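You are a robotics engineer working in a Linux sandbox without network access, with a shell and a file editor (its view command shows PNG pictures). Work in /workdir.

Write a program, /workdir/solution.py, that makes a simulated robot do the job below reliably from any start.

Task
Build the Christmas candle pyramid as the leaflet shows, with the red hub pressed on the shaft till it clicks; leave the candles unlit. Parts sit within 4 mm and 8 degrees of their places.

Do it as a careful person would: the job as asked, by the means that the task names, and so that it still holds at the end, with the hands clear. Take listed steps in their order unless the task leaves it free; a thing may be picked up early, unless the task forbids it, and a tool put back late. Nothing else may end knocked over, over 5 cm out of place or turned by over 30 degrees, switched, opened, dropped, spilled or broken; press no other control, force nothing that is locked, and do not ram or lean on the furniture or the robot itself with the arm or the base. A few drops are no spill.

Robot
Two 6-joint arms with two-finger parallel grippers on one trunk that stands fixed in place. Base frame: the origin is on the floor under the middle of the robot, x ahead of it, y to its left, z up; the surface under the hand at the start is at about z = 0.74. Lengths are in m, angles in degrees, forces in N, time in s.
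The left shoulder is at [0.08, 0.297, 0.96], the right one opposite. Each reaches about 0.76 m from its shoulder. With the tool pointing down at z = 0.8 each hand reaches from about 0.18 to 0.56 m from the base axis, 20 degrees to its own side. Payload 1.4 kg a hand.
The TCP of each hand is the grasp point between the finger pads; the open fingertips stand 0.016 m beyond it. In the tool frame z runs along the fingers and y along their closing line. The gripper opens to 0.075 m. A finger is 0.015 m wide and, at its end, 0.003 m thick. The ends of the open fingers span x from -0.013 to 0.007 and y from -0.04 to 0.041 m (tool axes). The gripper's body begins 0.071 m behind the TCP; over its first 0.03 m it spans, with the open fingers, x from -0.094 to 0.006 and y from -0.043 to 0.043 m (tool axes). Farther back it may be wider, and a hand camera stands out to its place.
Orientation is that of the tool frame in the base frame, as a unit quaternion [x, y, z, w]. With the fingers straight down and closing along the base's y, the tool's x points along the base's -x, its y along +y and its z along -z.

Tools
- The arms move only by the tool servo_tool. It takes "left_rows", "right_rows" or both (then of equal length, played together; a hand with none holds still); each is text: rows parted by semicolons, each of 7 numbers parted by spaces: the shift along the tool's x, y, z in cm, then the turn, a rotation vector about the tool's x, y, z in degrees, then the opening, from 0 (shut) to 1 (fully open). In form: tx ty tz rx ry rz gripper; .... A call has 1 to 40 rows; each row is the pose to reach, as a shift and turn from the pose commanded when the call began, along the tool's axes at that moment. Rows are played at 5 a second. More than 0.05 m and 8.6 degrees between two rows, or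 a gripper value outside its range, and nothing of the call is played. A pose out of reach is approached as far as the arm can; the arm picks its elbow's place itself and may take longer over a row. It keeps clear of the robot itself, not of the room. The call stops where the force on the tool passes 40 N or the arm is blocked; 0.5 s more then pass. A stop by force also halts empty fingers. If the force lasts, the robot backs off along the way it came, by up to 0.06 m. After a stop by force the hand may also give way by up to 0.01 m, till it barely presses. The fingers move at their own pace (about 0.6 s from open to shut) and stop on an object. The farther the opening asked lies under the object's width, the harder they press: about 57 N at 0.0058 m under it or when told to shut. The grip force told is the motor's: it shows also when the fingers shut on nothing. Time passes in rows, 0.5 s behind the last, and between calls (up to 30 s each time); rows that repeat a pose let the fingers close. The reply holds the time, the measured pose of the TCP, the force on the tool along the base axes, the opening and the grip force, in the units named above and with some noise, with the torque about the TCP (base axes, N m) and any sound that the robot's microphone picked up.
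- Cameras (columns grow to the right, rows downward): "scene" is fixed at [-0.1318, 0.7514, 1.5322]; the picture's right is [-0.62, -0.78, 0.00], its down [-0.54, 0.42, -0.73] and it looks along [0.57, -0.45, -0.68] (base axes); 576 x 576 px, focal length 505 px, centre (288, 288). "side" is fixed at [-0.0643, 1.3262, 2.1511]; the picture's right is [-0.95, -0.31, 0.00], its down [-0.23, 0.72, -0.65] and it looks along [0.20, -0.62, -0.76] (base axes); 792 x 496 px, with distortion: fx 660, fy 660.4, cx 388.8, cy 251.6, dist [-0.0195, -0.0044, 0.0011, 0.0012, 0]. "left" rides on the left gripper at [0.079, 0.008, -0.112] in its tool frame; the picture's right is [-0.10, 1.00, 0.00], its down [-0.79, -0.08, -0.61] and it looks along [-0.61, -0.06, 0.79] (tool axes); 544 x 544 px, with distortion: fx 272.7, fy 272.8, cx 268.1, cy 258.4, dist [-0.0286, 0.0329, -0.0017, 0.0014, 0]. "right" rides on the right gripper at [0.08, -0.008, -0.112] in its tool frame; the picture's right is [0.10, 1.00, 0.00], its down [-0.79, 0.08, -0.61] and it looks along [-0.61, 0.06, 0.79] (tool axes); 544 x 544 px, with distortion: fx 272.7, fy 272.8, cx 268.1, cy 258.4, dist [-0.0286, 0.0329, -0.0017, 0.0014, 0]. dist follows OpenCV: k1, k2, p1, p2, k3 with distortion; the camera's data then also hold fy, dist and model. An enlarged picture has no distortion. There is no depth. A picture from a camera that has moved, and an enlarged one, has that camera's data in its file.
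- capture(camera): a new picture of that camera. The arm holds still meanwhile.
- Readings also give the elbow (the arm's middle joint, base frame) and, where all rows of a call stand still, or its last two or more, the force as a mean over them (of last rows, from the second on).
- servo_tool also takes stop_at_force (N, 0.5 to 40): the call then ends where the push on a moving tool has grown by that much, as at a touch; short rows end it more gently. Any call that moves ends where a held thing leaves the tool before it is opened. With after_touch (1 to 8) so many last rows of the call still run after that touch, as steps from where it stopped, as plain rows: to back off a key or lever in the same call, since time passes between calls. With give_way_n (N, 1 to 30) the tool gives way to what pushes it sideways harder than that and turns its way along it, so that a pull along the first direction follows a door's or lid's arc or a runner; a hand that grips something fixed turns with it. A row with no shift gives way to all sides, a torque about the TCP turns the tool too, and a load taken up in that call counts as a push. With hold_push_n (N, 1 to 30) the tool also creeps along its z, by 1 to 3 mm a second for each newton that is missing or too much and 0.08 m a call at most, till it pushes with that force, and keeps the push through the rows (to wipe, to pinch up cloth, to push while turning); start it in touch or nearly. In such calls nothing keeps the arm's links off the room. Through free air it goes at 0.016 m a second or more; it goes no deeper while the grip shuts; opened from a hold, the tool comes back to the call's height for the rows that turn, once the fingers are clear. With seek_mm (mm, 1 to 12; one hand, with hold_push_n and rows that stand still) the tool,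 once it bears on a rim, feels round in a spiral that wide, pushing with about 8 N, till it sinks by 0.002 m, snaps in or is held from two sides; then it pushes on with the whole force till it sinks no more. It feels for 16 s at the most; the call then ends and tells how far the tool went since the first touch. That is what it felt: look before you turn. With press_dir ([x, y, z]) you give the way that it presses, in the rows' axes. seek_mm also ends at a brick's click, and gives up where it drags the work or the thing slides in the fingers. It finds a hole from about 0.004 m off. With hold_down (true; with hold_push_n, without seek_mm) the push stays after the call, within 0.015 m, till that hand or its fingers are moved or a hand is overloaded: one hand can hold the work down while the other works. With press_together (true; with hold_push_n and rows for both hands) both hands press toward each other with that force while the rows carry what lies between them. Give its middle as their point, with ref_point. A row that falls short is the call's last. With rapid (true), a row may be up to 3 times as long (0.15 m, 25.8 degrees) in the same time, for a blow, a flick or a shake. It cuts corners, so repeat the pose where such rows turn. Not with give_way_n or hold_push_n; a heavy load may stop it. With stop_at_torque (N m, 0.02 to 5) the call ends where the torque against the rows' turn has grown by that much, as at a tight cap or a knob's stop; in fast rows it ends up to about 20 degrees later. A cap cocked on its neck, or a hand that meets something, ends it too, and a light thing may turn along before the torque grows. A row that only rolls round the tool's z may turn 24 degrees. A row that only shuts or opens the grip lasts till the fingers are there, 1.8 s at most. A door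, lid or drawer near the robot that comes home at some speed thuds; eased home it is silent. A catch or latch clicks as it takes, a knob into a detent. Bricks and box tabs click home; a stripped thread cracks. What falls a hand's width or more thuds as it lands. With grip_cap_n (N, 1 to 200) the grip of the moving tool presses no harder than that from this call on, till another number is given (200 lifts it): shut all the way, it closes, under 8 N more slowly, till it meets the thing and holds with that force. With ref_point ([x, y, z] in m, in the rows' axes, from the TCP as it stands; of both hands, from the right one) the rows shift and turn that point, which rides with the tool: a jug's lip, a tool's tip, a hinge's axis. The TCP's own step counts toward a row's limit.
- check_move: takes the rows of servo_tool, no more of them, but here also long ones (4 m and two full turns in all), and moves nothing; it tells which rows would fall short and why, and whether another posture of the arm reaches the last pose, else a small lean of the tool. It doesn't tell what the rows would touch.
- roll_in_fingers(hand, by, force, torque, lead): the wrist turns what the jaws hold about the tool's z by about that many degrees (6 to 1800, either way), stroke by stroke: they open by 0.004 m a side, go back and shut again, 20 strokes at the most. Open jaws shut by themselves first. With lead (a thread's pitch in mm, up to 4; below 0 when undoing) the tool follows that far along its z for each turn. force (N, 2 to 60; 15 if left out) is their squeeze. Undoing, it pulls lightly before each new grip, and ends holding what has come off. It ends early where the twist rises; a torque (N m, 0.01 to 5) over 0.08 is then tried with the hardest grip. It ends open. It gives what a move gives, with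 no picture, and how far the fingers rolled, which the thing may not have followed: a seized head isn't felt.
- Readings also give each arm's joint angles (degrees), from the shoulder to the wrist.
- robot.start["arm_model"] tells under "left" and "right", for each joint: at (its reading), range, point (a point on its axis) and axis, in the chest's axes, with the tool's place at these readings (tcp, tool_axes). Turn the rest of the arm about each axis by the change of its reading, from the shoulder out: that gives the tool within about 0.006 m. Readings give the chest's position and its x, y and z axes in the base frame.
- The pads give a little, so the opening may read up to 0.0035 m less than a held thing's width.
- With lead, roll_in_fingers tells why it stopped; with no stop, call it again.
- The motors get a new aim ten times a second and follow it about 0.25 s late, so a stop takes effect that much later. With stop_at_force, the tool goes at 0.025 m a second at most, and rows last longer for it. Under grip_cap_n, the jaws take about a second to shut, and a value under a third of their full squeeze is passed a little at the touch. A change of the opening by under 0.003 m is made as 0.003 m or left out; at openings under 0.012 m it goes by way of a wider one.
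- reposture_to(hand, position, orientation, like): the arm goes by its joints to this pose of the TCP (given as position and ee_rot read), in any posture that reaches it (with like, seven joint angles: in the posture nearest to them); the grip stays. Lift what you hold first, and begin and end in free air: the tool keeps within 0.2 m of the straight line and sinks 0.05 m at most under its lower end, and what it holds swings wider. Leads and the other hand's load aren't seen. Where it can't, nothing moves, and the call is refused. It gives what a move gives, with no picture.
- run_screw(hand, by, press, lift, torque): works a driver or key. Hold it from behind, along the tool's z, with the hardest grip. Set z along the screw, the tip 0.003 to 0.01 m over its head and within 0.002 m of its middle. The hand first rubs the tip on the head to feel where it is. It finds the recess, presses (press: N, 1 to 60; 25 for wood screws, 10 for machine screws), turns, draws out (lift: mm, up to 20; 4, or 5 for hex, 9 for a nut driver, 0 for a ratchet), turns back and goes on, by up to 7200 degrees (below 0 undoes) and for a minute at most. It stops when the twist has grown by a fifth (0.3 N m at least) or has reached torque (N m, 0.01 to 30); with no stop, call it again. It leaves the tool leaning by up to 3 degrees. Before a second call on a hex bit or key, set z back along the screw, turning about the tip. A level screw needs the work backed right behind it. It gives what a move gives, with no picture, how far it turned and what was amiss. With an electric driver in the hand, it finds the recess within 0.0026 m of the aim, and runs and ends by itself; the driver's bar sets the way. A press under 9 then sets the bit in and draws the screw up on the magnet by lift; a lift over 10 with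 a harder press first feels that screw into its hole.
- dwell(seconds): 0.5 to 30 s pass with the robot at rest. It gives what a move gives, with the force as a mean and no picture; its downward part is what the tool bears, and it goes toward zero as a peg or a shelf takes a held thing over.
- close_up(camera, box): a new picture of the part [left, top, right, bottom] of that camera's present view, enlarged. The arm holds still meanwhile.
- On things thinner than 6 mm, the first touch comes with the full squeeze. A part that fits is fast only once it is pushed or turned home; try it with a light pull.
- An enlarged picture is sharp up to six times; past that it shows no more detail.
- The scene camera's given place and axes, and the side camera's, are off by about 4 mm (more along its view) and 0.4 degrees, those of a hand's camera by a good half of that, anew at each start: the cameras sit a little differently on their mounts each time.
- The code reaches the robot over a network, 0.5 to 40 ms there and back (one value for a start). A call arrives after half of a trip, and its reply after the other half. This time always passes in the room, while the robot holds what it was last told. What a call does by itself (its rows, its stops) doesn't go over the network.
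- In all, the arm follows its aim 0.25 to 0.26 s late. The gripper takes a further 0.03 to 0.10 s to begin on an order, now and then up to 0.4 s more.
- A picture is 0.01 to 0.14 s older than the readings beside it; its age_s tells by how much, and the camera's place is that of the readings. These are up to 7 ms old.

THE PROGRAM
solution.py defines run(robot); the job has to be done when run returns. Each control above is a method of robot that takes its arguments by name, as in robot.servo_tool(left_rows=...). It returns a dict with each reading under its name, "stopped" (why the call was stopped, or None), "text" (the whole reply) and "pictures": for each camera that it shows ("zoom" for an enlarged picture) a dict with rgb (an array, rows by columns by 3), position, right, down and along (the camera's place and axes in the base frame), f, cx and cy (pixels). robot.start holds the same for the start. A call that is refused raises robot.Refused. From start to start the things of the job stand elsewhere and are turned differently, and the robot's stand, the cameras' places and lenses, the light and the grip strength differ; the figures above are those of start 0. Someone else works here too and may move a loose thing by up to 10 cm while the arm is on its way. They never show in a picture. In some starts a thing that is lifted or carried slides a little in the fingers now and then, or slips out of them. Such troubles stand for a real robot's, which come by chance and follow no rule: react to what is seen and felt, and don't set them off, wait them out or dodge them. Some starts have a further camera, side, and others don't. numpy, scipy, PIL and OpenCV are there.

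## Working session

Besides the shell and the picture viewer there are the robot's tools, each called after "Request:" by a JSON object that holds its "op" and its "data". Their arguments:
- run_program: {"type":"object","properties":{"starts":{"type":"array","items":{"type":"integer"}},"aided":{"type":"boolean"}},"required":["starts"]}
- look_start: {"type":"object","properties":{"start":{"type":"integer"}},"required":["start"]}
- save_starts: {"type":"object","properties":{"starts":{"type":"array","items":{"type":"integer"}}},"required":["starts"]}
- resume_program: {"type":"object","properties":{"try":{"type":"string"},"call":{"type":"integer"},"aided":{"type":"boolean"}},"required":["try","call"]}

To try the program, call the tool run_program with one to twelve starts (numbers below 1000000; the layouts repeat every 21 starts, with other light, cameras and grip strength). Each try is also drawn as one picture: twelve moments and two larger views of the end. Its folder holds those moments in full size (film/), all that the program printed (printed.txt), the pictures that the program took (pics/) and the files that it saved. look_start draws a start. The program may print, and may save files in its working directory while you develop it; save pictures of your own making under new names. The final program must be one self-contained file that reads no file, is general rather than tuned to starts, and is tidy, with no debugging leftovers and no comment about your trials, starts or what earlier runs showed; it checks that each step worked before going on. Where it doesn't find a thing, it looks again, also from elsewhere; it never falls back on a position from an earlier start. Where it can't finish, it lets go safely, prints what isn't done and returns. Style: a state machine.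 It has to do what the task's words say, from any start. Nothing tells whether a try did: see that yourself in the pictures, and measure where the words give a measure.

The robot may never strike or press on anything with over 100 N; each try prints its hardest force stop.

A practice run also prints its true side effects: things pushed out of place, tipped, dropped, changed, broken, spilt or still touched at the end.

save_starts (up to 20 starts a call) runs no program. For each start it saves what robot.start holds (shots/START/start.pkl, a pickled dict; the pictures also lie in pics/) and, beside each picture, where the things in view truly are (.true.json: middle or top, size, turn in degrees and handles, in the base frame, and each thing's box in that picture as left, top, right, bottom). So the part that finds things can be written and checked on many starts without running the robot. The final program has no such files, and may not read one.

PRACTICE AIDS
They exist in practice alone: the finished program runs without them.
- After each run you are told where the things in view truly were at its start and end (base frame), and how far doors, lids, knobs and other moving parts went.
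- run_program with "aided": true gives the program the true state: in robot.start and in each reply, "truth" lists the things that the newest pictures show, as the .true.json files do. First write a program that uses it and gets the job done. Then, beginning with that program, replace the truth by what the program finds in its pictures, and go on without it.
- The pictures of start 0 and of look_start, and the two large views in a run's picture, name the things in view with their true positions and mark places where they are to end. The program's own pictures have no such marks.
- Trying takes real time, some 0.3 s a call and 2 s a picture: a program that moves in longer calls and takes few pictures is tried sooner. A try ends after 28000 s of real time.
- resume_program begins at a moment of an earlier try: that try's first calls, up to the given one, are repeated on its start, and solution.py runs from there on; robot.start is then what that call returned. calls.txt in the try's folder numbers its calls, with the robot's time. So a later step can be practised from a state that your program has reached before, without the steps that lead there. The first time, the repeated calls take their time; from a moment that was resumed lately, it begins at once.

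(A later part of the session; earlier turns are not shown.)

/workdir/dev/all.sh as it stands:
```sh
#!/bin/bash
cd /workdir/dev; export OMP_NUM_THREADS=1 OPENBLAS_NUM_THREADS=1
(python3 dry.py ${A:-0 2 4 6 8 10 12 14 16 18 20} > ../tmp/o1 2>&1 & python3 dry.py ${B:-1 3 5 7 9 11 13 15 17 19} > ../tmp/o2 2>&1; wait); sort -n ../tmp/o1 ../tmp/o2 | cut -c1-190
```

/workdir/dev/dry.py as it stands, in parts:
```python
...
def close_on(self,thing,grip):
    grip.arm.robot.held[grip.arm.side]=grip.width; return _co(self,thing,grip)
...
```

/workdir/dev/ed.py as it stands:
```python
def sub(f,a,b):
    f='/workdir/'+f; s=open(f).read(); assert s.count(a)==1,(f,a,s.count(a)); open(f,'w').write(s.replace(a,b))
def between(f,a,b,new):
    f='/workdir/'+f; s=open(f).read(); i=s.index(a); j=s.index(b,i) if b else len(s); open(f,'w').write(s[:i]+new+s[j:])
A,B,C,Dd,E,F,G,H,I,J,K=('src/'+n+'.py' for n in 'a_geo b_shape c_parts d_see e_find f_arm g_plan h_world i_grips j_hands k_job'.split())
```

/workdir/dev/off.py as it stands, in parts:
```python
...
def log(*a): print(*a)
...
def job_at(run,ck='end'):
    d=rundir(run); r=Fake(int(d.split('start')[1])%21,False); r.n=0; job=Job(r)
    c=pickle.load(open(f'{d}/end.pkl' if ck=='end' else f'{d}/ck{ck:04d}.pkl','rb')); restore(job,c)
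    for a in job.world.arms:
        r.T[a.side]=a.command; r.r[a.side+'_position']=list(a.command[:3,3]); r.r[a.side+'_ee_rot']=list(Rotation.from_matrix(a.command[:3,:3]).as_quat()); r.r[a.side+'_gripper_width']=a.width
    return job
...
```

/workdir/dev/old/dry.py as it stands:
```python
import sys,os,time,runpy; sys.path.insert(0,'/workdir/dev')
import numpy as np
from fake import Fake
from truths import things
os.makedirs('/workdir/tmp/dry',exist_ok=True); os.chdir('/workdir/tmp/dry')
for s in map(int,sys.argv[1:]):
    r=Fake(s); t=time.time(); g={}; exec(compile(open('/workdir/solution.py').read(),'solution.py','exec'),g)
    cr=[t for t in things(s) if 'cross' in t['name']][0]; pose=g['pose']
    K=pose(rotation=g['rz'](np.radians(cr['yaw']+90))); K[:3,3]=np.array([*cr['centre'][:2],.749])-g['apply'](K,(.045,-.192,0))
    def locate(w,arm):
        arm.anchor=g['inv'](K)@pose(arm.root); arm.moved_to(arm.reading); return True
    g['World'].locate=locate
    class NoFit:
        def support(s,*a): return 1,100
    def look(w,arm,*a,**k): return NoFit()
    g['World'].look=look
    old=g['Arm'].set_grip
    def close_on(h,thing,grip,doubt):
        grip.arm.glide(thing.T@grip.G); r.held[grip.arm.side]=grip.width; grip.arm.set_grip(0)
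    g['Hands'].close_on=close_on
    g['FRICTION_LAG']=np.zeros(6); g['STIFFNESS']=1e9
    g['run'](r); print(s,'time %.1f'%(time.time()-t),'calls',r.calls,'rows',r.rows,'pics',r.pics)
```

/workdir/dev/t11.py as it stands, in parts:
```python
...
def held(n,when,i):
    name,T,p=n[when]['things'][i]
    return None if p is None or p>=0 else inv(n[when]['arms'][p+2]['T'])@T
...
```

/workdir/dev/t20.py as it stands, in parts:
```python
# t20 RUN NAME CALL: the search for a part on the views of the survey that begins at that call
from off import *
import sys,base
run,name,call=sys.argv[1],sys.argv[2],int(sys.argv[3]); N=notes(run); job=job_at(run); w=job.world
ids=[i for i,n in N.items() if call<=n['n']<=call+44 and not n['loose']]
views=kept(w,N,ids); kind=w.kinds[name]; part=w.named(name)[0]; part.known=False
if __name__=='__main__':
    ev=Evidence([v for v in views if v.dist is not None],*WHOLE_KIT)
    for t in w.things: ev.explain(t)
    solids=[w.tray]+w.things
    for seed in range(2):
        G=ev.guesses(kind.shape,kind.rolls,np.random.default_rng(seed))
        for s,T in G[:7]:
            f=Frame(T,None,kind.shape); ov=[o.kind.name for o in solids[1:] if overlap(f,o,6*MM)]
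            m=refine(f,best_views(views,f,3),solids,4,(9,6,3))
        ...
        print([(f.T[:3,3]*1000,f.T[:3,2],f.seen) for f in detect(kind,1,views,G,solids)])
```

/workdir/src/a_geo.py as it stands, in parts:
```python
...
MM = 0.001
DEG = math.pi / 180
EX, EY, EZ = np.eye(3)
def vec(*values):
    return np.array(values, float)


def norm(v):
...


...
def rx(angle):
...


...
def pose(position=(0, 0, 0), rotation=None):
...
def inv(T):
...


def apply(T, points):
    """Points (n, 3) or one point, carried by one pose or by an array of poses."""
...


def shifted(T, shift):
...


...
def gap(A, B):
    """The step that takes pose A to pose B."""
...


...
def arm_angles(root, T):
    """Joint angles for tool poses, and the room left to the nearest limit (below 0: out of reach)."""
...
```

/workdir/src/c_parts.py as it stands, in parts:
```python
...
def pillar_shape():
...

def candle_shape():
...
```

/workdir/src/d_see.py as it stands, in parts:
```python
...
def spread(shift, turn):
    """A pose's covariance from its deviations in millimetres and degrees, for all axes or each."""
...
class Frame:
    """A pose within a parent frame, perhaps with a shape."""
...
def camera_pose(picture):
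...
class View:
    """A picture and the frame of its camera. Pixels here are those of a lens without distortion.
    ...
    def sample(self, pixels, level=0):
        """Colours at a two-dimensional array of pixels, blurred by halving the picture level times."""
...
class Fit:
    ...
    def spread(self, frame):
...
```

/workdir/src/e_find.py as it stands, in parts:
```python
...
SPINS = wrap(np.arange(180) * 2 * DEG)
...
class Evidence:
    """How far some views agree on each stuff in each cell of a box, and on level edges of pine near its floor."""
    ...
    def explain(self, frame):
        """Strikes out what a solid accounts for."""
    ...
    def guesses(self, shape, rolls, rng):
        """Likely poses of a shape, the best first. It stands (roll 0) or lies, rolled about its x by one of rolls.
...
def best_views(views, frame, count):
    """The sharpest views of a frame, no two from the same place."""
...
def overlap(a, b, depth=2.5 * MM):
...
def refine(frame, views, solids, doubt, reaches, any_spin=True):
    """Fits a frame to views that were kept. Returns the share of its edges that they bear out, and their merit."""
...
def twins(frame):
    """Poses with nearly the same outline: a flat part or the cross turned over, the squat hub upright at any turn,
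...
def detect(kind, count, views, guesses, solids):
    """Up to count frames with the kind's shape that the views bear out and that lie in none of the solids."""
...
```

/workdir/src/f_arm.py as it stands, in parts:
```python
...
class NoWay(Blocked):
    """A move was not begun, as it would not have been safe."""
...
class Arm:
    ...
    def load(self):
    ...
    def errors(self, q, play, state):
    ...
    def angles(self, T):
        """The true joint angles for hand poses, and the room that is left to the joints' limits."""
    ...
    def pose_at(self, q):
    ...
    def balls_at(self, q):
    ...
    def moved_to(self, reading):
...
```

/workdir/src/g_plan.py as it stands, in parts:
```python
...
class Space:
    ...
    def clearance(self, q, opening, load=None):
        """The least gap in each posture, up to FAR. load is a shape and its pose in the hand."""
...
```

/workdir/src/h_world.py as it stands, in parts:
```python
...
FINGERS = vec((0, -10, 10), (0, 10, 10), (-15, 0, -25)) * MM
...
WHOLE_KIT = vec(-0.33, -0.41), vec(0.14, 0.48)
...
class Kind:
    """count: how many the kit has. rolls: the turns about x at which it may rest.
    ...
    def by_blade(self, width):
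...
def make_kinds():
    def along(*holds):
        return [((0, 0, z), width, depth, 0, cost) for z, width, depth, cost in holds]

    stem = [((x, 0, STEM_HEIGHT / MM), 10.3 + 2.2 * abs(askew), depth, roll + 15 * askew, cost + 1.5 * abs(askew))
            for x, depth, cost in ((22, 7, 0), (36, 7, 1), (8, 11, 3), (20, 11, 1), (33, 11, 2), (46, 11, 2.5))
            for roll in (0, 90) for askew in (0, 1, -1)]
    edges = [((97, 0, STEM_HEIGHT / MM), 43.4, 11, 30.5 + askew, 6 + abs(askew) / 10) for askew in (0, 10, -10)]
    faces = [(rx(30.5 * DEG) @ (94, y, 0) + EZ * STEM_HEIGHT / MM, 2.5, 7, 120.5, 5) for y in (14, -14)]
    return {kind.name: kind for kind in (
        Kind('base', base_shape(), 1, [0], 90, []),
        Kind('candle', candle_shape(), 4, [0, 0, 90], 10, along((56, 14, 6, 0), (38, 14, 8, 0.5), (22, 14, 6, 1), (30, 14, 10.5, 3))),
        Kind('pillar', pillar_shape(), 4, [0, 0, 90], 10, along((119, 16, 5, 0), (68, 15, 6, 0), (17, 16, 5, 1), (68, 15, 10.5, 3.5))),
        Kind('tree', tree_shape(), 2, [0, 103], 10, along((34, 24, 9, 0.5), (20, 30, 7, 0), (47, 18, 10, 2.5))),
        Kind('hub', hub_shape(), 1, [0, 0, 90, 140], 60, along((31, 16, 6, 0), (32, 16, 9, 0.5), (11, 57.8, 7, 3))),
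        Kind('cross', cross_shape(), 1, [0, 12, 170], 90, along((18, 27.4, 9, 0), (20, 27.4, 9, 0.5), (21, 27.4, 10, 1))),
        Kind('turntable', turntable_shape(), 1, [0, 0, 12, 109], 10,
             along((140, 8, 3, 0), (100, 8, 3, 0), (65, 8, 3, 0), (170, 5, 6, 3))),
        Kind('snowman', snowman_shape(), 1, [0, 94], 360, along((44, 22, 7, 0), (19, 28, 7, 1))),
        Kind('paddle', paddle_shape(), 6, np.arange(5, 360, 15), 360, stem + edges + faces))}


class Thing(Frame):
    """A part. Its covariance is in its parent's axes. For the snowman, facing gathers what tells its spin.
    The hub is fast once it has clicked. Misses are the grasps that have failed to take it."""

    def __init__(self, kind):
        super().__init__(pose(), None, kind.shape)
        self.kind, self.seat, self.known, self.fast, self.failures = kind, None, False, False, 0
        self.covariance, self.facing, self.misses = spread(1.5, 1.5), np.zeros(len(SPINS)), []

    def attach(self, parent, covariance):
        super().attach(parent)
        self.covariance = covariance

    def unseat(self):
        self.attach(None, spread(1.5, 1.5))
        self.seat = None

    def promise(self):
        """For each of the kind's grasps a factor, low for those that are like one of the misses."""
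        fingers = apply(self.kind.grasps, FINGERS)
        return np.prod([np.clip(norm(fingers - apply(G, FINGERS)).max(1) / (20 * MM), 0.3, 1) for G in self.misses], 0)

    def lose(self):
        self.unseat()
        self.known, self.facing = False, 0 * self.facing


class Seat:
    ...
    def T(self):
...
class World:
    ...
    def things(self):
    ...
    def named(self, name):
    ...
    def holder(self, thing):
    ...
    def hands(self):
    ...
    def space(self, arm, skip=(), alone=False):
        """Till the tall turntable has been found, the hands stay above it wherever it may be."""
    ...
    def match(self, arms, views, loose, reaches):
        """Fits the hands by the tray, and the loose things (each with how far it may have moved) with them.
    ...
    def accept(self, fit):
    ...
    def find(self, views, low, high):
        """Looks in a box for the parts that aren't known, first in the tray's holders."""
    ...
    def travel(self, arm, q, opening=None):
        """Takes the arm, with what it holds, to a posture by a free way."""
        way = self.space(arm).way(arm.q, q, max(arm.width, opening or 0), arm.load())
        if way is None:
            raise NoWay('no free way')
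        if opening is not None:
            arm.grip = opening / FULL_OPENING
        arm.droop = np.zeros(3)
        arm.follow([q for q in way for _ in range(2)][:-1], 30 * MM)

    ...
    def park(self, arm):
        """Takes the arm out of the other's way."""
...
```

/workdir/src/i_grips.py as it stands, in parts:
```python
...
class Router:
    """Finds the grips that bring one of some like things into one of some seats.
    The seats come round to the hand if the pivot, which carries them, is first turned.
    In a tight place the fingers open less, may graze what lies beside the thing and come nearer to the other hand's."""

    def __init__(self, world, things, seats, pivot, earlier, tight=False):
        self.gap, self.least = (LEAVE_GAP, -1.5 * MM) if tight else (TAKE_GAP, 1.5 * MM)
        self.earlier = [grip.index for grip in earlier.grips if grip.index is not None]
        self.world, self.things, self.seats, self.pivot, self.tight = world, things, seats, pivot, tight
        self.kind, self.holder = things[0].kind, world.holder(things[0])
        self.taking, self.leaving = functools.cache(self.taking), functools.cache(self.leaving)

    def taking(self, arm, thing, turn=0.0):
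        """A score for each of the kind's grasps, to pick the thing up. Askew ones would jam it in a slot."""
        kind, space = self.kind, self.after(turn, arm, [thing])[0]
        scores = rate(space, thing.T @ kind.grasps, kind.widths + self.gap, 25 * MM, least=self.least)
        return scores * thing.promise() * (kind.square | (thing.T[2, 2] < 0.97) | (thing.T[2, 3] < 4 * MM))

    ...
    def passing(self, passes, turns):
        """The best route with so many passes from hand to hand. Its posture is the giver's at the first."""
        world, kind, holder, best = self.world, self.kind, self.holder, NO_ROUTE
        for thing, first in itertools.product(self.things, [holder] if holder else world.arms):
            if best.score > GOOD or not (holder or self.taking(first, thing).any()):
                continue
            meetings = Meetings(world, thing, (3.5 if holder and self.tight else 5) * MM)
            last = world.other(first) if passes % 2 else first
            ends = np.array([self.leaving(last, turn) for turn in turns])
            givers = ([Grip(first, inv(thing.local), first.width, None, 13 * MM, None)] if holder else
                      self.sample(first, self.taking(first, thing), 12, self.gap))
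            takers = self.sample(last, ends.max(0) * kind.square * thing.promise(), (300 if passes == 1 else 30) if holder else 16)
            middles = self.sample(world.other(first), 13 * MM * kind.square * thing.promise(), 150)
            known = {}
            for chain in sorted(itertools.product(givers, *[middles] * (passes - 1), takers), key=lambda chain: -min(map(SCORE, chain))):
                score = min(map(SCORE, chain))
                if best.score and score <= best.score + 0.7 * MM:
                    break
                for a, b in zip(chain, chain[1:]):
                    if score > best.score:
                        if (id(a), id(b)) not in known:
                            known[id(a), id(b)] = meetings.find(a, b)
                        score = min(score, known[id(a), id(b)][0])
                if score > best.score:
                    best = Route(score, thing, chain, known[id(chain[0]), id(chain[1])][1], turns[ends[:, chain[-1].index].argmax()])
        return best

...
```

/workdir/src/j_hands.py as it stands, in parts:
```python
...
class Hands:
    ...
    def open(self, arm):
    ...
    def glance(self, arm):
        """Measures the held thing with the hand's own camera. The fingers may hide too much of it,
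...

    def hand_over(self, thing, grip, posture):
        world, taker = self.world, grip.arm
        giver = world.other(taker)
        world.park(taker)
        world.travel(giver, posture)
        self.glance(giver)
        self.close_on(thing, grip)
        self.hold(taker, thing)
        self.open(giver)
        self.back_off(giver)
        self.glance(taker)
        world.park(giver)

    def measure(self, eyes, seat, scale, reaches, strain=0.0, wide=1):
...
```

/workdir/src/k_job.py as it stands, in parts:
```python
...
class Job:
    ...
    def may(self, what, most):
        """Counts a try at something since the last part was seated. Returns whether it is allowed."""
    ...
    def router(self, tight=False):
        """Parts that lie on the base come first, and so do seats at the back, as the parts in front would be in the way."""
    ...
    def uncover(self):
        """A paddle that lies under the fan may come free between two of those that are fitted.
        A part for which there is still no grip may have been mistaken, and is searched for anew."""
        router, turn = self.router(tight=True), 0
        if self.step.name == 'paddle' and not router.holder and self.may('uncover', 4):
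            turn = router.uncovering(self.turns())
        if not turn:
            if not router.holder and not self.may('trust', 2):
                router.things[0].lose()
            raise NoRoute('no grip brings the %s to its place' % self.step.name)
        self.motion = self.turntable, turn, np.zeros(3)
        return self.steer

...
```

```bash
cd /workdir; sed -n '124,178p' src/a_geo.py; ls runs/044_start192/*.pkl | head -4; cat > dev/t25.py <<'EOF'
# ways of the taker in 043_start192's hand-over
from off import *
job=job_at('044_start192',int(sys.argv[1])); w=job.world; L,R=w.arms; th=job.snowman
L.moved_to(arm_angles(L.root,pose((0.3888,0.0631,0.8916),Rotation.from_quat([0.763,0.224,0.146,0.588]).as_matrix()))[0])
L.width=.0203
for f,s in zip(L.fingers,(1,-1)): f.local=pose((0,s*L.width/2,0))
job.step=job.steps[1]; k=th.kind
print('R at',R.q/DEG)
bad=vec(27.53,97.58,-63.16,-157.27,16.41,-77.65)*DEG
badq=bad+R.errors(bad,0,R.state); print('true-read',(badq-bad)/DEG)
th.attach(L.hand,spread(1,1)); L.held=th
th.local=inv(k.grasps[np.argmin([norm(gap(inv(G),pose((0,0,.05),rx(math.pi)))) for G in k.grasps])])
print('clearance there',w.space(R).clearance(badq,.0438)*1000, R.balls_at(badq)*1000,[p.middle*1000 for p in w.named('pillar')])
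EOF
cd dev; python3 t25.py $(ls ../runs/044_start192/ck*.pkl | sed -n 2p | sed 's/.*ck0*//; s/.pkl//')
```

```text
# all zero with the upper arm upright, the forearm ahead and the fingers pointing down.
# ---------------------------------------------------------------------------------------------

SHOULDER_AHEAD = 0.02
UPPER_ARM = 0.264
FOREARM = vec(0.245, 0, 0.06)
WRIST_DROP = 0.074
WRIST_TO_TCP = vec(0.044, 0, 0.1663)
FINGERS_DOWN = np.diag([-1.0, 1.0, -1.0])
JOINT_LOW = vec(-148, -88, -88, -178, -88, -118) * DEG
JOINT_HIGH = vec(148, 118, 85, -2, 88, 118) * DEG


def arm_frames(root, q):
    """The joints' places (..., 6, 3), their axes (..., 6, 3) and the tool's pose."""
    q = np.asarray(q, float)
    swing = rz(q[..., 0])
    upper = swing @ ry(q[..., 1])
    fore = upper @ ry(q[..., 2])
    pitch = fore @ ry(q[..., 3])
    yaw = pitch @ rx(q[..., 4])
    tool = yaw @ rz(q[..., 5]) @ FINGERS_DOWN
    shoulder = root + swing[..., 0] * SHOULDER_AHEAD
    elbow = shoulder + upper[..., 2] * UPPER_ARM
    knuckle = elbow + fore @ FOREARM
    wrist = knuckle - pitch[..., 2] * WRIST_DROP
    points = np.stack([root + 0 * wrist, shoulder, elbow, knuckle, wrist, wrist], -2)
    axes = np.stack([swing[..., 2]] + [swing[..., 1]] * 3 + [pitch[..., 0], yaw[..., 2]], -2)
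    return points, axes, pose(wrist + tool @ WRIST_TO_TCP, tool)


def arm_angles(root, T):
    """Joint angles for tool poses, and the room left to the nearest limit (below 0: out of reach)."""
    wrist = T[..., :3, 3] - T[..., :3, :3] @ WRIST_TO_TCP - root
    swing = np.arctan2(wrist[..., 1], wrist[..., 0])
    M = rz(-swing) @ T[..., :3, :3] @ FINGERS_DOWN
    pitch = np.arctan2(M[..., 0, 2], M[..., 2, 2])
    yaw = -np.arcsin(np.clip(M[..., 1, 2], -1, 1))
    roll = np.arctan2(M[..., 1, 0], M[..., 1, 1])
    ahead = norm(wrist[..., :2]) - SHOULDER_AHEAD + WRIST_DROP * np.sin(pitch)
    up = wrist[..., 2] + WRIST_DROP * np.cos(pitch)
    fore = norm(FOREARM)
    cosine = (ahead ** 2 + up ** 2 - UPPER_ARM ** 2 - fore ** 2) / (2 * UPPER_ARM * fore)
    bend = np.arccos(np.clip(cosine, -1, 1))
    shoulder = np.arctan2(ahead, up) - np.arctan2(fore * np.sin(bend), UPPER_ARM + fore * np.cos(bend))
    elbow = bend - math.atan2(FOREARM[0], FOREARM[2])
    q = np.stack([swing, shoulder, elbow, wrap(pitch - shoulder - elbow + math.pi / 2) - math.pi / 2,
                  yaw, roll], -1)
    room = np.minimum(q - JOINT_LOW, JOINT_HIGH - q).min(-1)
    return q, np.minimum(room, (0.97 - cosine) * 2)


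def tool_axes(heading, lean, spin=0.0):
    """Fingers down with the camera behind, leaned toward the heading and spun about their own axis."""
    return rz(heading) @ ry(-np.asarray(lean)) @ rz(spin) @ FINGERS_DOWN
runs/044_start192/ck0047.pkl
runs/044_start192/ck0084.pkl
runs/044_start192/ck0183.pkl
runs/044_start192/ck0224.pkl
R at [ 48.06  66.17 -34.72 -90.43  -6.23  -4.12]
true-read [-0.04  1.67 -1.09  3.15  0.91  2.21]
clearance there [-27.64] [[-366.38 -447.9   192.4 ]
 [-308.22 -418.39  182.3 ]
 [-250.05 -388.88  172.19]
 [-185.33 -355.81  191.33]
 [-149.27 -337.68  163.54]
 [-113.22 -319.56  135.75]
 [ -77.16 -301.43  107.95]
 [ -39.6  -282.52   82.63]
 [ -12.44 -267.96  178.28]] [array([ -88.02, -184.19,   71.2 ]), array([ -87.77, -138.19,   70.88]), array([ -87.87, -276.08,   71.59]), array([ -87.91, -230.06,   71.35])]
```

```bash
cd /workdir; cat > /tmp/e.py <<'EOF'
from ed import *
sub(H,'''        """Takes the arm, with what it holds, to a posture by a free way."""
        way = self.space(arm).way(arm.q, q, max(arm.width, opening or 0), arm.load())
''','''        """Takes the arm, with what it holds, to a posture by a free way."""
        space, width = self.space(arm), max(arm.width, opening or 0)
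        log('   travel', arm.side, 'room %.2f' % arm.angles(arm.pose_at(q))[1], 'clear', space.clearance([arm.q, q], width, arm.load()) * 1000)
        if arm.angles(arm.pose_at(q))[1] < -0.03 or space.clearance(q, width, arm.load()) < -6 * MM:
            raise NoWay('no room at the end of the way')
        way = space.way(arm.q, q, width, arm.load())
''')
sub(J,'''    def hand_over(self, thing, grip, posture):
        world, taker = self.world, grip.arm
        giver = world.other(taker)
        world.park(taker)
        world.travel(giver, posture)
        self.glance(giver)
        self.close_on(thing, grip)
''','''    def hand_over(self, thing, grip, posture):
        """Is left undone if the thing turns out to be held otherwise than the grip was chosen for."""
        world, taker, planned = self.world, grip.arm, thing.local @ grip.G
        giver = world.other(taker)
        world.park(taker)
        world.travel(giver, posture)
        self.glance(giver)
        change = gap(planned, thing.local @ grip.G)
        log('   held change', change / vec(MM, MM, MM, DEG, DEG, DEG))
        if norm(change[:3]) > 5 * MM or norm(change[3:]) > 8 * DEG:
            return
        self.close_on(thing, grip)
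''')
sub(H,'''The hub is fast once it has clicked. Misses are the grasps that have failed to take it."""''',
'''The hub is fast once it has clicked. Misses are the grasps that have failed to take it,
    dead ends those from which it couldn't be passed on."""''')
sub(H,'''self.covariance, self.facing, self.misses = spread(1.5, 1.5), np.zeros(len(SPINS)), []''',
'''self.covariance, self.facing, self.misses, self.dead_ends = spread(1.5, 1.5), np.zeros(len(SPINS)), [], []''')
sub(H,'''    def promise(self):
        """For each of the kind's grasps a factor, low for those that are like one of the misses."""
        fingers = apply(self.kind.grasps, FINGERS)
        return np.prod([np.clip(norm(fingers - apply(G, FINGERS)).max(1) / (20 * MM), 0.3, 1) for G in self.misses], 0)
''','''    def promise(self, *others):
        """For each of the kind's grasps a factor, low for those that are like one of the misses or the others."""
        fingers = apply(self.kind.grasps, FINGERS)
        return np.prod([np.clip(norm(fingers - apply(G, FINGERS)).max(1) / (20 * MM), 0.3, 1) for G in (*self.misses, *others)], 0)
''')
sub(I,"return scores * thing.promise() * (kind.square","return scores * thing.promise(*thing.dead_ends) * (kind.square")
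sub(I,'''            middles = self.sample(world.other(first), 13 * MM * kind.square * thing.promise(), 150)
''','''            middles = [grip for fit, count in ((kind.square, 150), (kind.by_blade(kind.widths), 40 * self.tight))
                       for grip in self.sample(world.other(first), 13 * MM * fit * thing.promise(), count)]
''')
sub(I,'''    In a tight place the fingers open less, may graze what lies beside the thing and come nearer to the other hand's."""''',
'''    In a tight place the fingers open less, may graze what lies beside the thing, come nearer to the other hand's
    and may hold a paddle by its blade between two passes."""''')
sub(K,'''            if not router.holder and not self.may('trust', 2):
                router.things[0].lose()
''','''            if router.holder:
                router.holder.held.dead_ends += [grip.G for grip in self.route.grips[:1]]
            elif not self.may('trust', 2):
                router.things[0].lose()
''')
EOF
cd dev; PYTHONPATH=$PYTHONPATH:/workdir/dev python3 /tmp/e.py; export OMP_NUM_THREADS=1 OPENBLAS_NUM_THREADS=1; python3 t23.py | tail -2; cat dry.py; cat > tidy.py <<'EOF'
# views of a tidy run (no log), placed with the arms of a dev run of the same start
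from off import *
import json
def tidy_pics(run,a,b):
    fs=sorted((int(os.path.basename(f).split('_')[0]),f) for f in glob.glob(f'/workdir/runs/{run}/pics/*.png'))
    out=[]
    for n,f in fs:
        if a<=n<=b:
            d=json.load(open(f[:-3]+'json')); d['rgb']=cv2.imread(f)[:,:,::-1].copy(); d['n']=n; d['name']=f.split('_')[-1][:-4]; out.append(d)
    return out
def tidy_survey(w,run,a,b):
    ps=tidy_pics(run,a,b); views=[]
    for p,z in zip(ps,ps[1:]):
        if p['name'] in ('left','right') and z['name']=='zoom':
            arm=w.arms[p['name']=='right']; arm.moved_to(arm_angles(arm.root,camera_pose(p)@inv(arm.mount))[0])
            other=w.other(arm); other.hand.local=shifted(other.hand.T,EZ*5)
            v=[View(x,arm.camera,arm.gain) for x in (p,z)]; f=w.match([arm],v,{},(14,7,3.5,1.5))
            if f.support()[0]>.42: w.accept(f); views+=[x.keep(w.hands()) for x in v]
            else: print('unsure',p['n'])
    return views
EOF
cat > t26.py <<'EOF'
from tidy import *
job=job_at('044_start192',84); w=job.world
for a,b in ((195,232),(575,625)):
    views=tidy_survey(w,'043_start192',a,b); print(len(views))
    for seed in range(3):
        ps=sorted(w.named('pillar'),key=lambda p:p.T[1,3]); p=ps[0]; old=p.local; p.known=False; w.rng=np.random.default_rng(seed)
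        keep=[q for q in ps[1:]]
        t=time.time(); w.find(views,*WHOLE_KIT); print(seed,p.known,'%.0fs'%(time.time()-t)); p.local=old
EOF
python3 t26.py
```

```text
0 [] 0.0 9.971342325210571
0.008000007616056723 [('left', array([17.98, -5.62, 18.31])), ('right', array([94.92, 11.71, 25.2 ])), ('left', array([36.16,  0.  , 19.29]))] 0.0 5.325940370559692
# dry run: the logic on a kinematic stand-in with perfect sight, from the survey checkpoints
from off import *
import off,sys,traceback
def surveyed(k):
    return [os.path.basename(os.path.dirname(p)) for p in sorted(glob.glob(f'/workdir/runs/02[067]_start{k}/ck0043.pkl'))][-1]
OUT=[]
def _log(*a): OUT.append(' '.join(map(str,a)))
import base as _b
_b.log=off.log=_log
class F:
    views=[]
def sight(self,eyes,things,*a,**k):
    eyes[0].robot.pics+=len(eyes)+1
    return F
Hands.sight=sight; Hands.face=Hands.try_swings=lambda *a:None
def study(self,thing):
    if not thing.facing[0]: self.world.go_to_see(thing,-thing.T[:3,0]-.5*EZ); thing.facing[0]=1
Hands.study=study
_press=Hands.press
def press(self,thing,grip): _press(self,thing,grip); grip.arm.clicks+=1
Hands.press=press
Job.survey=lambda self:None
_co=Hands.close_on
def close_on(self,thing,grip):
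    grip.arm.robot.held[grip.arm.side]=grip.width; return _co(self,thing,grip)
Hands.close_on=close_on
def insert(self,eyes,seat,*a):
    arm=eyes[0]; thing=arm.held
    arm.glide(shifted(seat.goal(thing),EZ*(seat.depth+5*MM))@inv(thing.local),.01); arm.glide(seat.goal(thing)@inv(thing.local),.01); thing.local=inv(arm.hand.T)@seat.goal(thing)
    arm.robot.calls+=6; arm.robot.pics+=15; return eyes
Hands.insert=insert
FRICTION_LAG[:]=0
_way=Space.way
def way(self,a,b,*k):
    t=time.time(); r=_way(self,a,b,*k); t=time.time()-t
    if r is not None:
        q=np.vstack([np.linspace(u,v,25) for u,v in zip([a,*r],r)]); c=self.clearance(q,*k)
        if t>1.5 or len(r)>4 or c.min()<min(c[0],c[-1],.008)-.002: _log('      way %.1fs n=%d min %.1f ends %.1f %.1f'%(t,len(r),c.min()*1e3,c[0]*1e3,c[-1]*1e3))
    else: _log('      no way %.1fs'%t,self.clearance([a,b],*k)*1000)
    return r
Space.way=way
def dry(k,stop=None):
    job=job_at(surveyed(k),43); OUT.clear(); t=time.time(); state=job.choose; n=0
    for a in job.world.arms: a.state[STRAY]=0; a.state[DRIFT]=0
    job.snowman.facing[:]=0; job.hub.local=pose(job.hub.middle*(1,1,0),rz(yaw_of(job.hub.T)))
    try:
        while state and n<400:
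            n+=1; OUT.append('== '+state.__name__)
            state=state()
            if job.step and job.step.name==stop: break
    except Exception as e:
        OUT.append('!! '+repr(e)+' '+' < '.join(f.name for f in traceback.extract_tb(e.__traceback__)[::-1]))
        if not isinstance(e,Blocked): traceback.print_exc()
    c=collections.Counter(OUT); r=job.robot
    open(f'/workdir/tmp/dry{k}.txt','w').write('\n'.join(l for l in OUT if not l.startswith(('==','   grasp','   width','   final','   steered','   push','      hover','   lifted')))+'\n')
    pickle.dump(checkpoint(job),open(f'/workdir/tmp/dry{k}.pkl','wb'))
    print(k,'kit %.0f %.0f'%tuple(inv(job.world.arms[0].stand)[:2,3]*1000),'seated',sum(p.seat is not None for p in job.world.parts),'over',c['== hand_over'],'steer',c['== steer'],'calls',r.calls,'pics',r.pics,'%.0fs'%(time.time()-t),job.step and job.step.name,OUT[-1] if OUT[-1][0]=='!' else '',flush=True)
    return job
def at_end(k):
    job=job_at(surveyed(k),43); restore(job,pickle.load(open(f'/workdir/tmp/dry{k}.pkl','rb')))
    r=job.robot
    for a in job.world.arms:
        r.T[a.side]=a.command; r.r[a.side+'_position']=list(a.command[:3,3]); r.r[a.side+'_ee_rot']=list(Rotation.from_matrix(a.command[:3,:3]).as_quat()); r.r[a.side+'_gripper_width']=a.width; r.held[a.side]=a.width
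    job.step=next((step for step in job.steps if job.free_seats(step)),None)
    return job
def lean_of(G): return np.round(np.arccos(np.clip(-G[...,2,2],-1,1))/DEG)
if __name__=='__main__':
    for k in sys.argv[1:]: dry(int(k))
22
0 False 9s
1 False 9s
2 False 9s
28
   found pillar 0.79 [-51.8   51.63   7.25] tilt 0 yaw 27
0 True 10s
   found pillar 0.79 [-51.82  51.62   7.26] tilt 0 yaw 78
1 True 10s
   found pillar 0.77 [-51.72  51.49   7.07] tilt 0 yaw -36
2 True 10s
```

```bash
cd /workdir/dev; export OMP_NUM_THREADS=1 OPENBLAS_NUM_THREADS=1; cat > t26.py <<'EOF'
from tidy import *
job=job_at('044_start192',84); w=job.world
views=tidy_survey(w,'043_start192',195,232)+tidy_survey(w,'043_start192',575,625)[:0]; print(len(views))
ps=sorted(w.named('pillar'),key=lambda p:p.T[1,3]); p=ps[0]; old=p.local; kind=p.kind; p.known=False
ev=Evidence([v for v in views if v.dist is not None],*WHOLE_KIT)
for t in w.things: ev.explain(t)
solids=[w.tray]+w.things
for rolls in ([0,0,90],[0,12,90],[0,0,12,90]):
  for seed in range(3):
    G=ev.guesses(kind.shape,vec(*rolls)*DEG,np.random.default_rng(seed))
    near=[(k,round(float(s),2),(T[:3,3]*1000).round(),T[:3,2]) for k,(s,T) in enumerate(G) if norm(apply(T,kind.shape.centre)-vec(-.101,-.264,.072))<.015][:2]
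    print(rolls,'top %.2f'%G[0][0],near,[(f.T[:3,3]*1000,f.T[:3,2],f.seen) for f in detect(kind,1,views,G,solids)])
EOF
python3 t26.py
```

```text
22
[0, 0, 90] top 0.44 [(8, 0.33, array([ -98., -258.,   -7.]), array([0., 0., 1.])), (10, 0.32, array([ -99., -261.,   -9.]), array([0., 0., 1.]))] []
[0, 0, 90] top 0.46 [(9, 0.33, array([-100., -260.,    1.]), array([0., 0., 1.])), (12, 0.32, array([ -97., -259.,   -5.]), array([0., 0., 1.]))] []
[0, 0, 90] top 0.43 [(9, 0.35, array([ -98., -259.,   -7.]), array([0., 0., 1.])), (18, 0.33, array([ -99., -265.,   -5.]), array([0., 0., 1.]))] []
[0, 12, 90] top 0.57 [(0, 0.57, array([ -85., -275.,    9.]), array([-0.2 ,  0.17,  0.97])), (1, 0.55, array([ -89., -273.,   16.]), array([-0.17,  0.16,  0.97]))] [(array([ -87.86, -277.22,    6.95]), array([-0.18,  0.19,  0.97]), (np.float64(0.8508977361436377), np.int64(357)))]
[0, 12, 90] top 0.55 [(0, 0.55, array([ -87., -271.,   13.]), array([-0.2 ,  0.11,  0.97])), (1, 0.54, array([ -86., -273.,   10.]), array([-0.2 ,  0.13,  0.97]))] [(array([ -87.95, -277.38,    7.02]), array([-0.18,  0.19,  0.97]), (np.float64(0.8746130030959752), np.int64(362)))]
[0, 12, 90] top 0.58 [(0, 0.58, array([ -83., -276.,   11.]), array([-0.27,  0.13,  0.95])), (1, 0.58, array([ -84., -279.,   11.]), array([-0.23,  0.23,  0.95]))] [(array([ -88.11, -278.03,    6.77]), array([-0.18,  0.2 ,  0.96]), (np.float64(0.8462145110410094), np.int64(359)))]
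[0, 0, 12, 90] top 0.52 [(0, 0.52, array([ -89., -278.,   15.]), array([-0.18,  0.21,  0.96])), (1, 0.51, array([ -90., -278.,   19.]), array([-0.2 ,  0.16,  0.97]))] [(array([ -87.9 , -277.33,    6.94]), array([-0.18,  0.19,  0.97]), (np.float64(0.8490421455938697), np.int64(366)))]
[0, 0, 12, 90] top 0.55 [(0, 0.55, array([ -90., -272.,   14.]), array([-0.17,  0.16,  0.97])), (1, 0.51, array([ -86., -271.,    8.]), array([-0.21,  0.12,  0.97]))] [(array([ -88.  , -277.48,    6.98]), array([-0.18,  0.19,  0.97]), (np.float64(0.8705426356589148), np.int64(363)))]
[0, 0, 12, 90] top 0.59 [(0, 0.59, array([ -87., -279.,    9.]), array([-0.2 ,  0.17,  0.96])), (1, 0.56, array([ -85., -274.,   10.]), array([-0.22,  0.15,  0.96]))] [(array([ -88.25, -278.07,    6.85]), array([-0.18,  0.2 ,  0.96]), (np.float64(0.8507126781695424), np.int64(373)))]
```

```bash
cd /workdir; cat > /tmp/e.py <<'EOF'
from ed import *
sub(H,"Kind('candle', candle_shape(), 4, [0, 0, 90], 10,","Kind('candle', candle_shape(), 4, [0, 12, 90], 10,")
sub(H,"Kind('pillar', pillar_shape(), 4, [0, 0, 90], 10,","Kind('pillar', pillar_shape(), 4, [0, 12, 90], 10,")
EOF
cd dev; PYTHONPATH=$PYTHONPATH:/workdir/dev python3 /tmp/e.py; cat sv.py; cat t22.py; (A="0 2 4 6 8 10 12 14 16 18 20" B="1 3 5 7 9 11 13 15 17 19" ./all.sh > /workdir/tmp/all.out 2>&1 &) ; nproc; python3 -c "import os; print(os.cpu_count())"
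```

```text
# sv.py RUNDIR... : the first survey again, against the truth
from off import *
from truths import things as true_things
import base as _b
NAMES={'base':'pyramid base','turntable':'turntable','snowman':'snowman','tree':'fir tree','pillar':'pillar','cross':'cross','paddle':'paddle','candle':'candle','hub':'hub'}
for run in sys.argv[1:]:
    k=int(run.split('start')[1]); r=Fake(k%21,False); r.n=0; job=Job(r); w=job.world; N=notes(run)
    ids=[i for i in N if not N[i]['loose'] and len(N[i]['pics'])==2 and N[i]['n']<=45]
    views=kept(w,N,ids); stand=N[ids[3]]['after']['arms'][0]['stand']
    for p in w.parts: p.known=False; p.parent=None
    got=[]; _b.log=log=lambda *a: got.append(a); t0=time.time()
    for _ in range(3):
        if len(w.things)<len(w.parts): w.find(views,*WHOLE_KIT)
    bad=[]; off=[]
    T=[t for t in true_things(k) if any(v in t['name'] for v in NAMES.values())]
    b=next(t for t in T if 'base' in t['name']); shift=job.base.middle-apply(stand,np.array(b['centre']))
    for t in T:
        n=next(n for n,v in NAMES.items() if v in t['name']); c=apply(stand,np.array(t['centre']))+shift
        P=[p for p in w.things if p.kind.name==n]
        mid=lambda p: apply(p.T,(p.shape.skin.min(0)+p.shape.skin.max(0))/2)
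        p=min(P,key=lambda p:norm(mid(p)-c),default=None); d=norm(mid(p)-c)*1000 if p else 999
        if d>9 or n in('tree','snowman') and abs(math.acos(min(1,p.T[2,2]))/DEG-t['tilt'])>12: bad.append('%s %.0f tilt %.0f/%.0f'%(n,d,math.acos(min(1,p.T[2,2]))/DEG if p else 0,t['tilt']))
    sh={}
    for g in got:
        if g[0].strip()=='found': sh[g[1]]=min(sh.get(g[1],9),float(g[2]))
    print(run,len(w.things),'%.0fs'%(time.time()-t0),' '.join('%s %.2f'%(n[:4],v) for n,v in sh.items()),'BAD' if bad else '',bad or '',flush=True)
from t20 import *
solids=[w.tray]+w.things
if name=='cross':
    f=Frame(part.T,None,kind.shape); print(np.median(kind.shape.skin,axis=0))
    for g in twins(f):
        m=refine(g,best_views(views,g,5),solids,2,(5,4,3)); print(g.T[:3,3]*1000,g.T[:3,2],m,g.seen)
    ims=[overlay(v,[f],size=420) for v in best_views(views,f,3)]; save('/workdir/tmp/b.png',np.hstack(ims))
else:
    mid=apply(w.arms[1].stand,vec(.548,-.253,.837)); print(mid)
    ev=Evidence([v for v in views if v.dist is not None],*WHOLE_KIT); ev2=ev.shares.copy()
    for t in w.things: ev.explain(t)
    G=ev.guesses(kind.shape,kind.rolls,np.random.default_rng(0))
    for k,(s,T) in enumerate(G):
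        if norm(apply(T,EZ*.018)[:2]-mid[:2])<.05: print(k,'%.2f'%s,T[:3,3]*1000,T[:3,2])
    f=Frame(pose(mid-EZ*.09),None,kind.shape)
    ims=[overlay(v,[f],size=420) for v in best_views(views,f,3)]; save('/workdir/tmp/a.png',np.hstack(ims))
    for v in best_views(views,f,5):
        px=v.pixels(apply(f.T,with_z(ring(.025,8),.023)))[0]; print(log_colour(v.sample(px[None]))[0].mean(0))
2
2
```

```bash
cd /workdir; sed -n '/^def turntable_shape/,/^def /p; /^def cross_shape/,/^def /p' src/c_parts.py; grep -n "INJECT\|!! \|found cross\|== survey\|confirm cross\|examined cross\|route cross\|regain" runs/042_start172/dev.txt | cut -c1-170 | tail -40; cat dev/x_drop.py
```

```text
def cross_shape():
    s = Shape()
    for k in range(2):
        s.prism(rectangle(-85.2, 85.2, -10.7, 10.7, 5.5), 0, 9, TEAK, pose(rotation=rz((k + 0.5) * math.pi / 2)))
    for centre in ring(73.5, 4, math.pi / 4):
        s.disc(centre, 5, 9, HOLE, TEAK)
    s.lathe([(17, 0), (17, 9), (13.7, 11.5), (13.7, 22.5), (12.2, 24)], TEAK)
    return s.disc((0, 0), 4.9, 24, HOLE, TEAK).done(4)


def turntable_shape():
def turntable_shape():
    s = Shape().lathe([(55.9, 13.9), (55.9, 23.05)], WHITE, creases=(1,))
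    s.lathe([(2.5, 0), (3.7, 2), (3.7, 13.9)], PINE)
    s.lathe([(4, 23.05), (4, 163), (3, 164), (2.5, 164), (2.5, 177.6), (1.3, 180)], PINE)
    for centre in ring(35, 3, math.pi):
        s.disc(centre, 3.4, 23.05, HOLE, WHITE)
    return s.done(3)


def hub_shape():
509:   confirm cross 0.05/850 [ -0.46  -0.66   1.83  -0.     0.02 -44.6 ]
510:   found cross 0.83 [-78.93 128.65  25.35] tilt 10 yaw 107
514:   route cross 12.3 [('left', 42, array([ 1.,  1., 23.]))] turn 0 0.7s
527:!! trouble Lost('the cross is not where it was') 
529:== survey call 461 cpu 82
550:   confirm cross 0.84/1023 [-0.02  0.1  -0.07 -0.1   0.04 -0.06]
568:   route cross 10.0 [('left', 54, array([ 3., -1., 24.]))] turn 0 0.6s
581:!! trouble Lost('the cross is not where it was') 
583:== survey call 517 cpu 85
604:   confirm cross 0.82/1022 [ 0.12  0.71 -0.47 -0.13 -0.22  0.17]
622:   route cross 9.7 [('right', 54, array([-0.,  3., 24.]))] turn 0 0.6s
635:!! trouble Lost('the cross is not where it was') 
637:== survey call 572 cpu 89
658:   confirm cross 0.82/1021 [-1.11 -0.78  0.01 -0.08  0.    0.48]
676:   route cross 6.2 [('left', 60, array([ 2.,  2., 24.]))] turn 0 1.4s
685:!! trouble Lost('the cross is not where it was') 
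687:== survey call 627 cpu 93
708:   confirm cross 0.84/913 [ 0.04  0.37 -0.21 -0.17  0.09 -0.09]
726:   route cross 4.6 [('left', 36, array([ 1., -0., 23.]))] turn 0 0.6s
735:!! trouble Lost('the cross is not where it was') 
737:== survey call 680 cpu 97
758:   confirm cross 0.84/1061 [ 2.16  0.99  0.33 -0.08 -0.13 -0.31]
776:   route cross 3.0 [('left', 60, array([ 1.,  3., 24.]))] turn 0 2.0s
785:!! trouble Lost('the cross is not where it was') 
787:== survey call 733 cpu 102
808:   confirm cross 0.82/1101 [ 0.82  0.43 -0.12 -0.08  0.05  0.09]
826:   route cross 9.0 [('left', 0, array([ 0., -1., 25.])), ('right', 156, array([-28.,  28.,   3.])), ('left', 42, array([-1., -1., 23.]))] turn 0 2.6s
835:!! trouble Lost('the cross is not where it was') 
837:== survey call 786 cpu 108
858:   confirm cross 0.84/1040 [-0.04  0.31 -0.39 -0.08  0.11 -0.1 ]
876:   route cross 9.0 [('left', 30, array([ 2., -0., 22.])), ('right', 156, array([-28.,  28.,   3.])), ('left', 42, array([-1., -1., 23.]))] turn 0 3.5s
889:!! trouble Lost('the cross is not where it was') 
891:== survey call 842 cpu 114
912:   confirm cross 0.83/941 [-0.15 -0.08  0.41  0.06  0.24 -0.08]
930:   route cross 9.0 [('left', 30, array([-1.,  2., 20.])), ('right', 156, array([-28.,  28.,   3.])), ('left', 42, array([-1., -1., 23.]))] turn 0 1.5s
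939:!! trouble Lost('the cross is not where it was') 
941:== survey call 895 cpu 119
962:   confirm cross 0.82/1107 [-0.38  0.45  0.1   0.14 -0.39  0.2 ]
980:   route cross 9.0 [('left', 45, array([ 2., -1., 20.])), ('right', 156, array([-28.,  28.,   3.])), ('left', 42, array([-1., -1., 23.]))] turn 0 1.1s
989:!! trouble Lost('the cross is not where it was') 
# ---- dev: injected drops
_inj={}
_init=Job.__init__
def _init2(self,robot):
    _init(self,robot)
    rng=np.random.default_rng(int(robot.start['pictures']['scene']['rgb'][::7,::7].sum()))
    _inj.update(rng=rng,what=rng.choice(WHAT),n=rng.integers(0,4),done=False)
    print('inject',_inj['what'],_inj['n'])
Job.__init__=_init2
_send=Arm.send
def _send2(self,readings):
    if self.held and not _inj['done'] and self.held.kind.name==_inj['what'] and len(readings)>3:
        _inj['n']-=1
        if _inj['n']<0 or len(readings)>9 and _inj['rng'].random()<.7:
            _inj['done']=True; k=_inj['rng'].integers(2,len(readings)+1)
            _send(self,readings[:k]); log('   DROP at',self.held.T[:3,3]*1000,'tilt %.0f'%(math.acos(self.held.T[2,2])/DEG)); print('drop at',self.held.T[:3,3]*1000)
            self.grip=(self.width+.012)/FULL_OPENING; _send(self,[self.aim()]*4); self.grip=0; _send(self,[self.aim()]*3)
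            raise Stopped('stopped in row 1 (%s hand): the held thing left the tool'%self.side)
    _send(self,readings)
Arm.send=_send2
_take=Job.take
def take(self):
    nxt=_take(self); w=self.world; c=self.cross
    if _inj['what']=='flip' and not _inj['done'] and w.holder(c):
        _inj['done']=True; a=w.holder(c); b=w.other(a); m=Meetings(w,c,5*MM); kind=c.kind
        giver=Grip(a,inv(c.local),a.width,None,13*MM,None)
        found=[(*m.find(giver,g),g) for g in (grip_of(b,kind,kind.costs,i) for i in np.flatnonzero(kind.widths<.023))]
        s,q,g=max(found,key=lambda f:f[0]); log('   FLIP',s)
        self.hands.hand_over(c,g,q); self.hands.lay_down(b); print('flipped at',c.T[:3,3]*1000,c.T[2,2]); c.lose()
        return self.survey
    return nxt
Job.take=take
```

View /workdir/tmp/c.png

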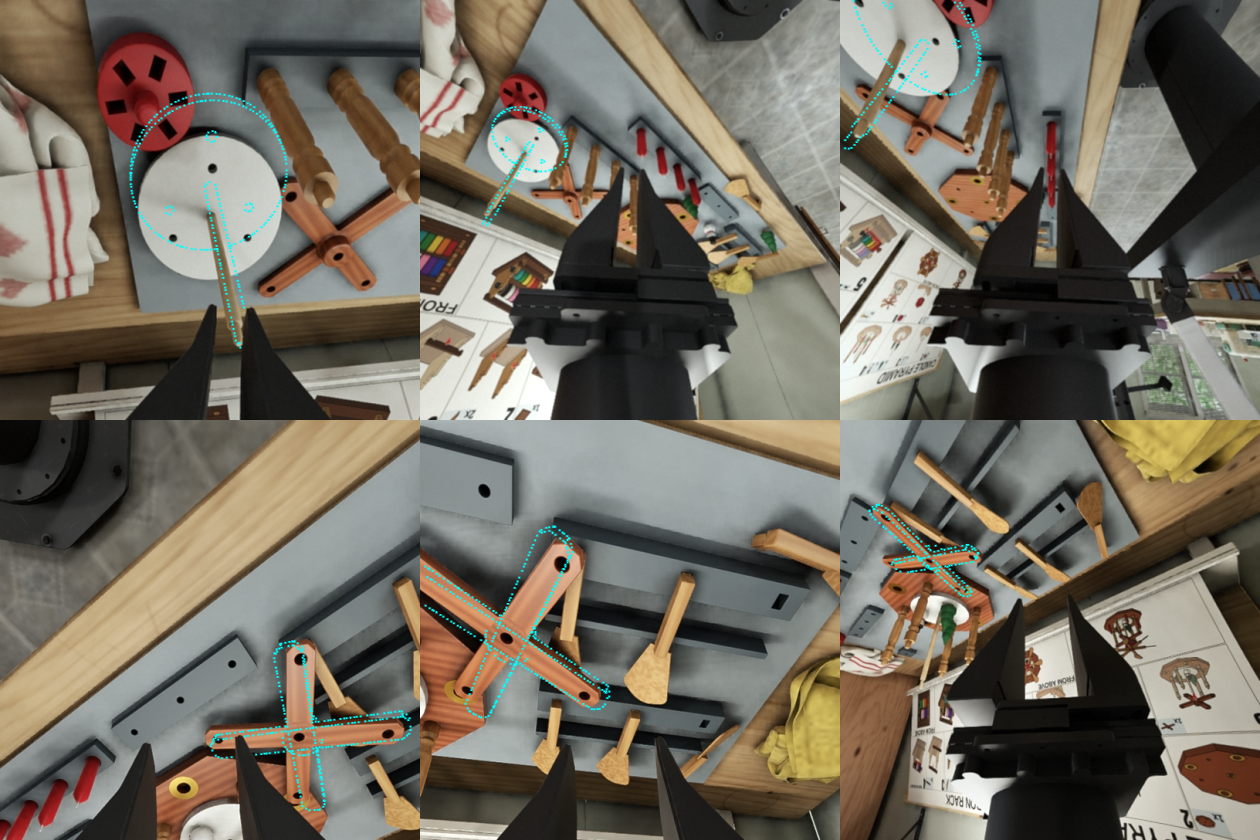

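```bash
cd /workdir/dev; export OMP_NUM_THREADS=1 OPENBLAS_NUM_THREADS=1; cat > t27.py <<'EOF'
from t20 import *
solids=[w.tray]+w.things
ev=Evidence([v for v in views if v.dist is not None],*WHOLE_KIT)
for t in w.things: ev.explain(t)
G=ev.guesses(kind.shape,kind.rolls,np.random.default_rng(0))
if name=='cross':
    for f in detect(kind,1,views,G,solids):
        for g in twins(Frame(f.T,None,kind.shape)):
            m=refine(g,best_views(views,g,5),solids,2,(5,4,3)); print(g.T[:3,3]*1000,g.T[:3,2],m,g.seen)
            m=refine(g,best_views(views,g,5),solids,2,(3,2,1.2)); print('  fine',g.T[:3,3]*1000,g.T[:3,2],m,g.seen)
else:
    n=0
    for k,(s,T) in enumerate(G):
        f=Frame(T,None,kind.shape); d=apply(T,EZ*.018)
        if abs(d[1])<.37 and -.2<d[0]<.12 and n<14:
            n+=1; ov=[o.kind.name for o in solids[1:] if overlap(f,o,6*MM)]
            m=refine(f,best_views(views,f,3),solids,4,(9,6,3)); g=Frame(T,None,kind.shape); m2=refine(g,best_views(views,g,3),solids,8,(18,12,6,3))
            print(k,'%.2f'%s,(d*1000).round(),T[:3,2],ov,'-> %.2f'%m[0],'wide %.2f'%m2[0],(apply(g.T,EZ*.018)*1000).round(),g.T[:3,2])
EOF
python3 t27.py 042_start172 cross 405; python3 t27.py 042_start187 turntable 474
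```

```text
[-78.92 128.63  25.32] [-0.02 -0.18  0.98] (np.float64(0.840272792534099), np.float64(8.68881070691769)) (np.float64(0.840272792534099), np.int64(896))
  fine [-78.92 128.63  25.32] [-0.02 -0.18  0.98] (np.float64(0.8388370423546303), np.float64(8.64583402480112)) (np.float64(0.8388370423546303), np.int64(896))
[-80.02 126.82  34.52] [ 0.02  0.14 -0.99] (np.float64(0.05033277870216306), np.float64(-15.573064458030638)) (np.float64(0.05033277870216306), np.int64(910))
  fine [-82.31 125.94  34.73] [-0.01  0.16 -0.99] (np.float64(0.43669653291780286), np.float64(-3.9028786988177497)) (np.float64(0.43669653291780286), np.int64(902))
66 0.37 [-64. 211.  48.] [-0.69  0.71 -0.11] [] -> 0.09 wide 0.11 [-43. 213.  33.] [-0.61  0.79 -0.04]
72 0.37 [-63. 208.  47.] [-0.71  0.7  -0.09] [] -> 0.07 wide 0.07 [-49. 218.  37.] [-0.68  0.73  0.06]
96 0.35 [-61. 214.  50.] [-0.73  0.67 -0.14] [] -> 0.06 wide 0.17 [-34. 227.  25.] [-0.74  0.67  0.08]
101 0.35 [ -34. -318.   69.] [-0.7   0.55 -0.46] [] -> 0.02 wide 0.06 [ -29. -317.   80.] [-0.79  0.4  -0.46]
118 0.34 [-59. 216.  50.] [-0.79  0.6  -0.13] [] -> 0.08 wide 0.19 [-76. 232.  57.] [-0.83  0.25 -0.5 ]
121 0.34 [ -32. -317.   67.] [-0.7   0.54 -0.46] [] -> 0.02 wide 0.10 [ -36. -310.   66.] [-0.68  0.46 -0.57]
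131 0.33 [  -4. -353.   47.] [ 0.05  0.99 -0.13] [] -> 0.03 wide 0.13 [   4. -371.   38.] [ 0.02  0.99 -0.11]
138 0.33 [ -68. -348.   74.] [-0.85 -0.37 -0.38] [] -> 0.10 wide 0.15 [ -65. -384.   50.] [-0.87  0.01 -0.49]
157 0.33 [ -39. -318.   62.] [-0.88  0.23 -0.42] [] -> 0.03 wide 0.13 [ -21. -309.   45.] [-0.96  0.26  0.05]
175 0.32 [-52. 210.  47.] [-0.59  0.79 -0.16] [] -> 0.11 wide 0.09 [-42. 211.  36.] [-0.61  0.79 -0.06]
186 0.31 [ -36. -322.   57.] [-0.89  0.26 -0.36] [] -> 0.04 wide 0.42 [  -3. -311.   14.] [-0.84 -0.1   0.53]
198 0.31 [   2. -357.   25.] [-0.44  0.08  0.9 ] [] -> 0.07 wide 0.18 [  19. -366.   31.] [-0.38  0.21  0.9 ]
203 0.31 [-78. 222.  48.] [-0.87  0.41 -0.26] [] -> 0.23 wide 0.24 [-76. 225.  72.] [-0.78  0.28 -0.56]
204 0.31 [ -36. -336.   19.] [ 0.28 -0.11  0.95] [] -> 0.09 wide 0.10 [ -20. -317.   18.] [ 0.3  -0.16  0.94]
```

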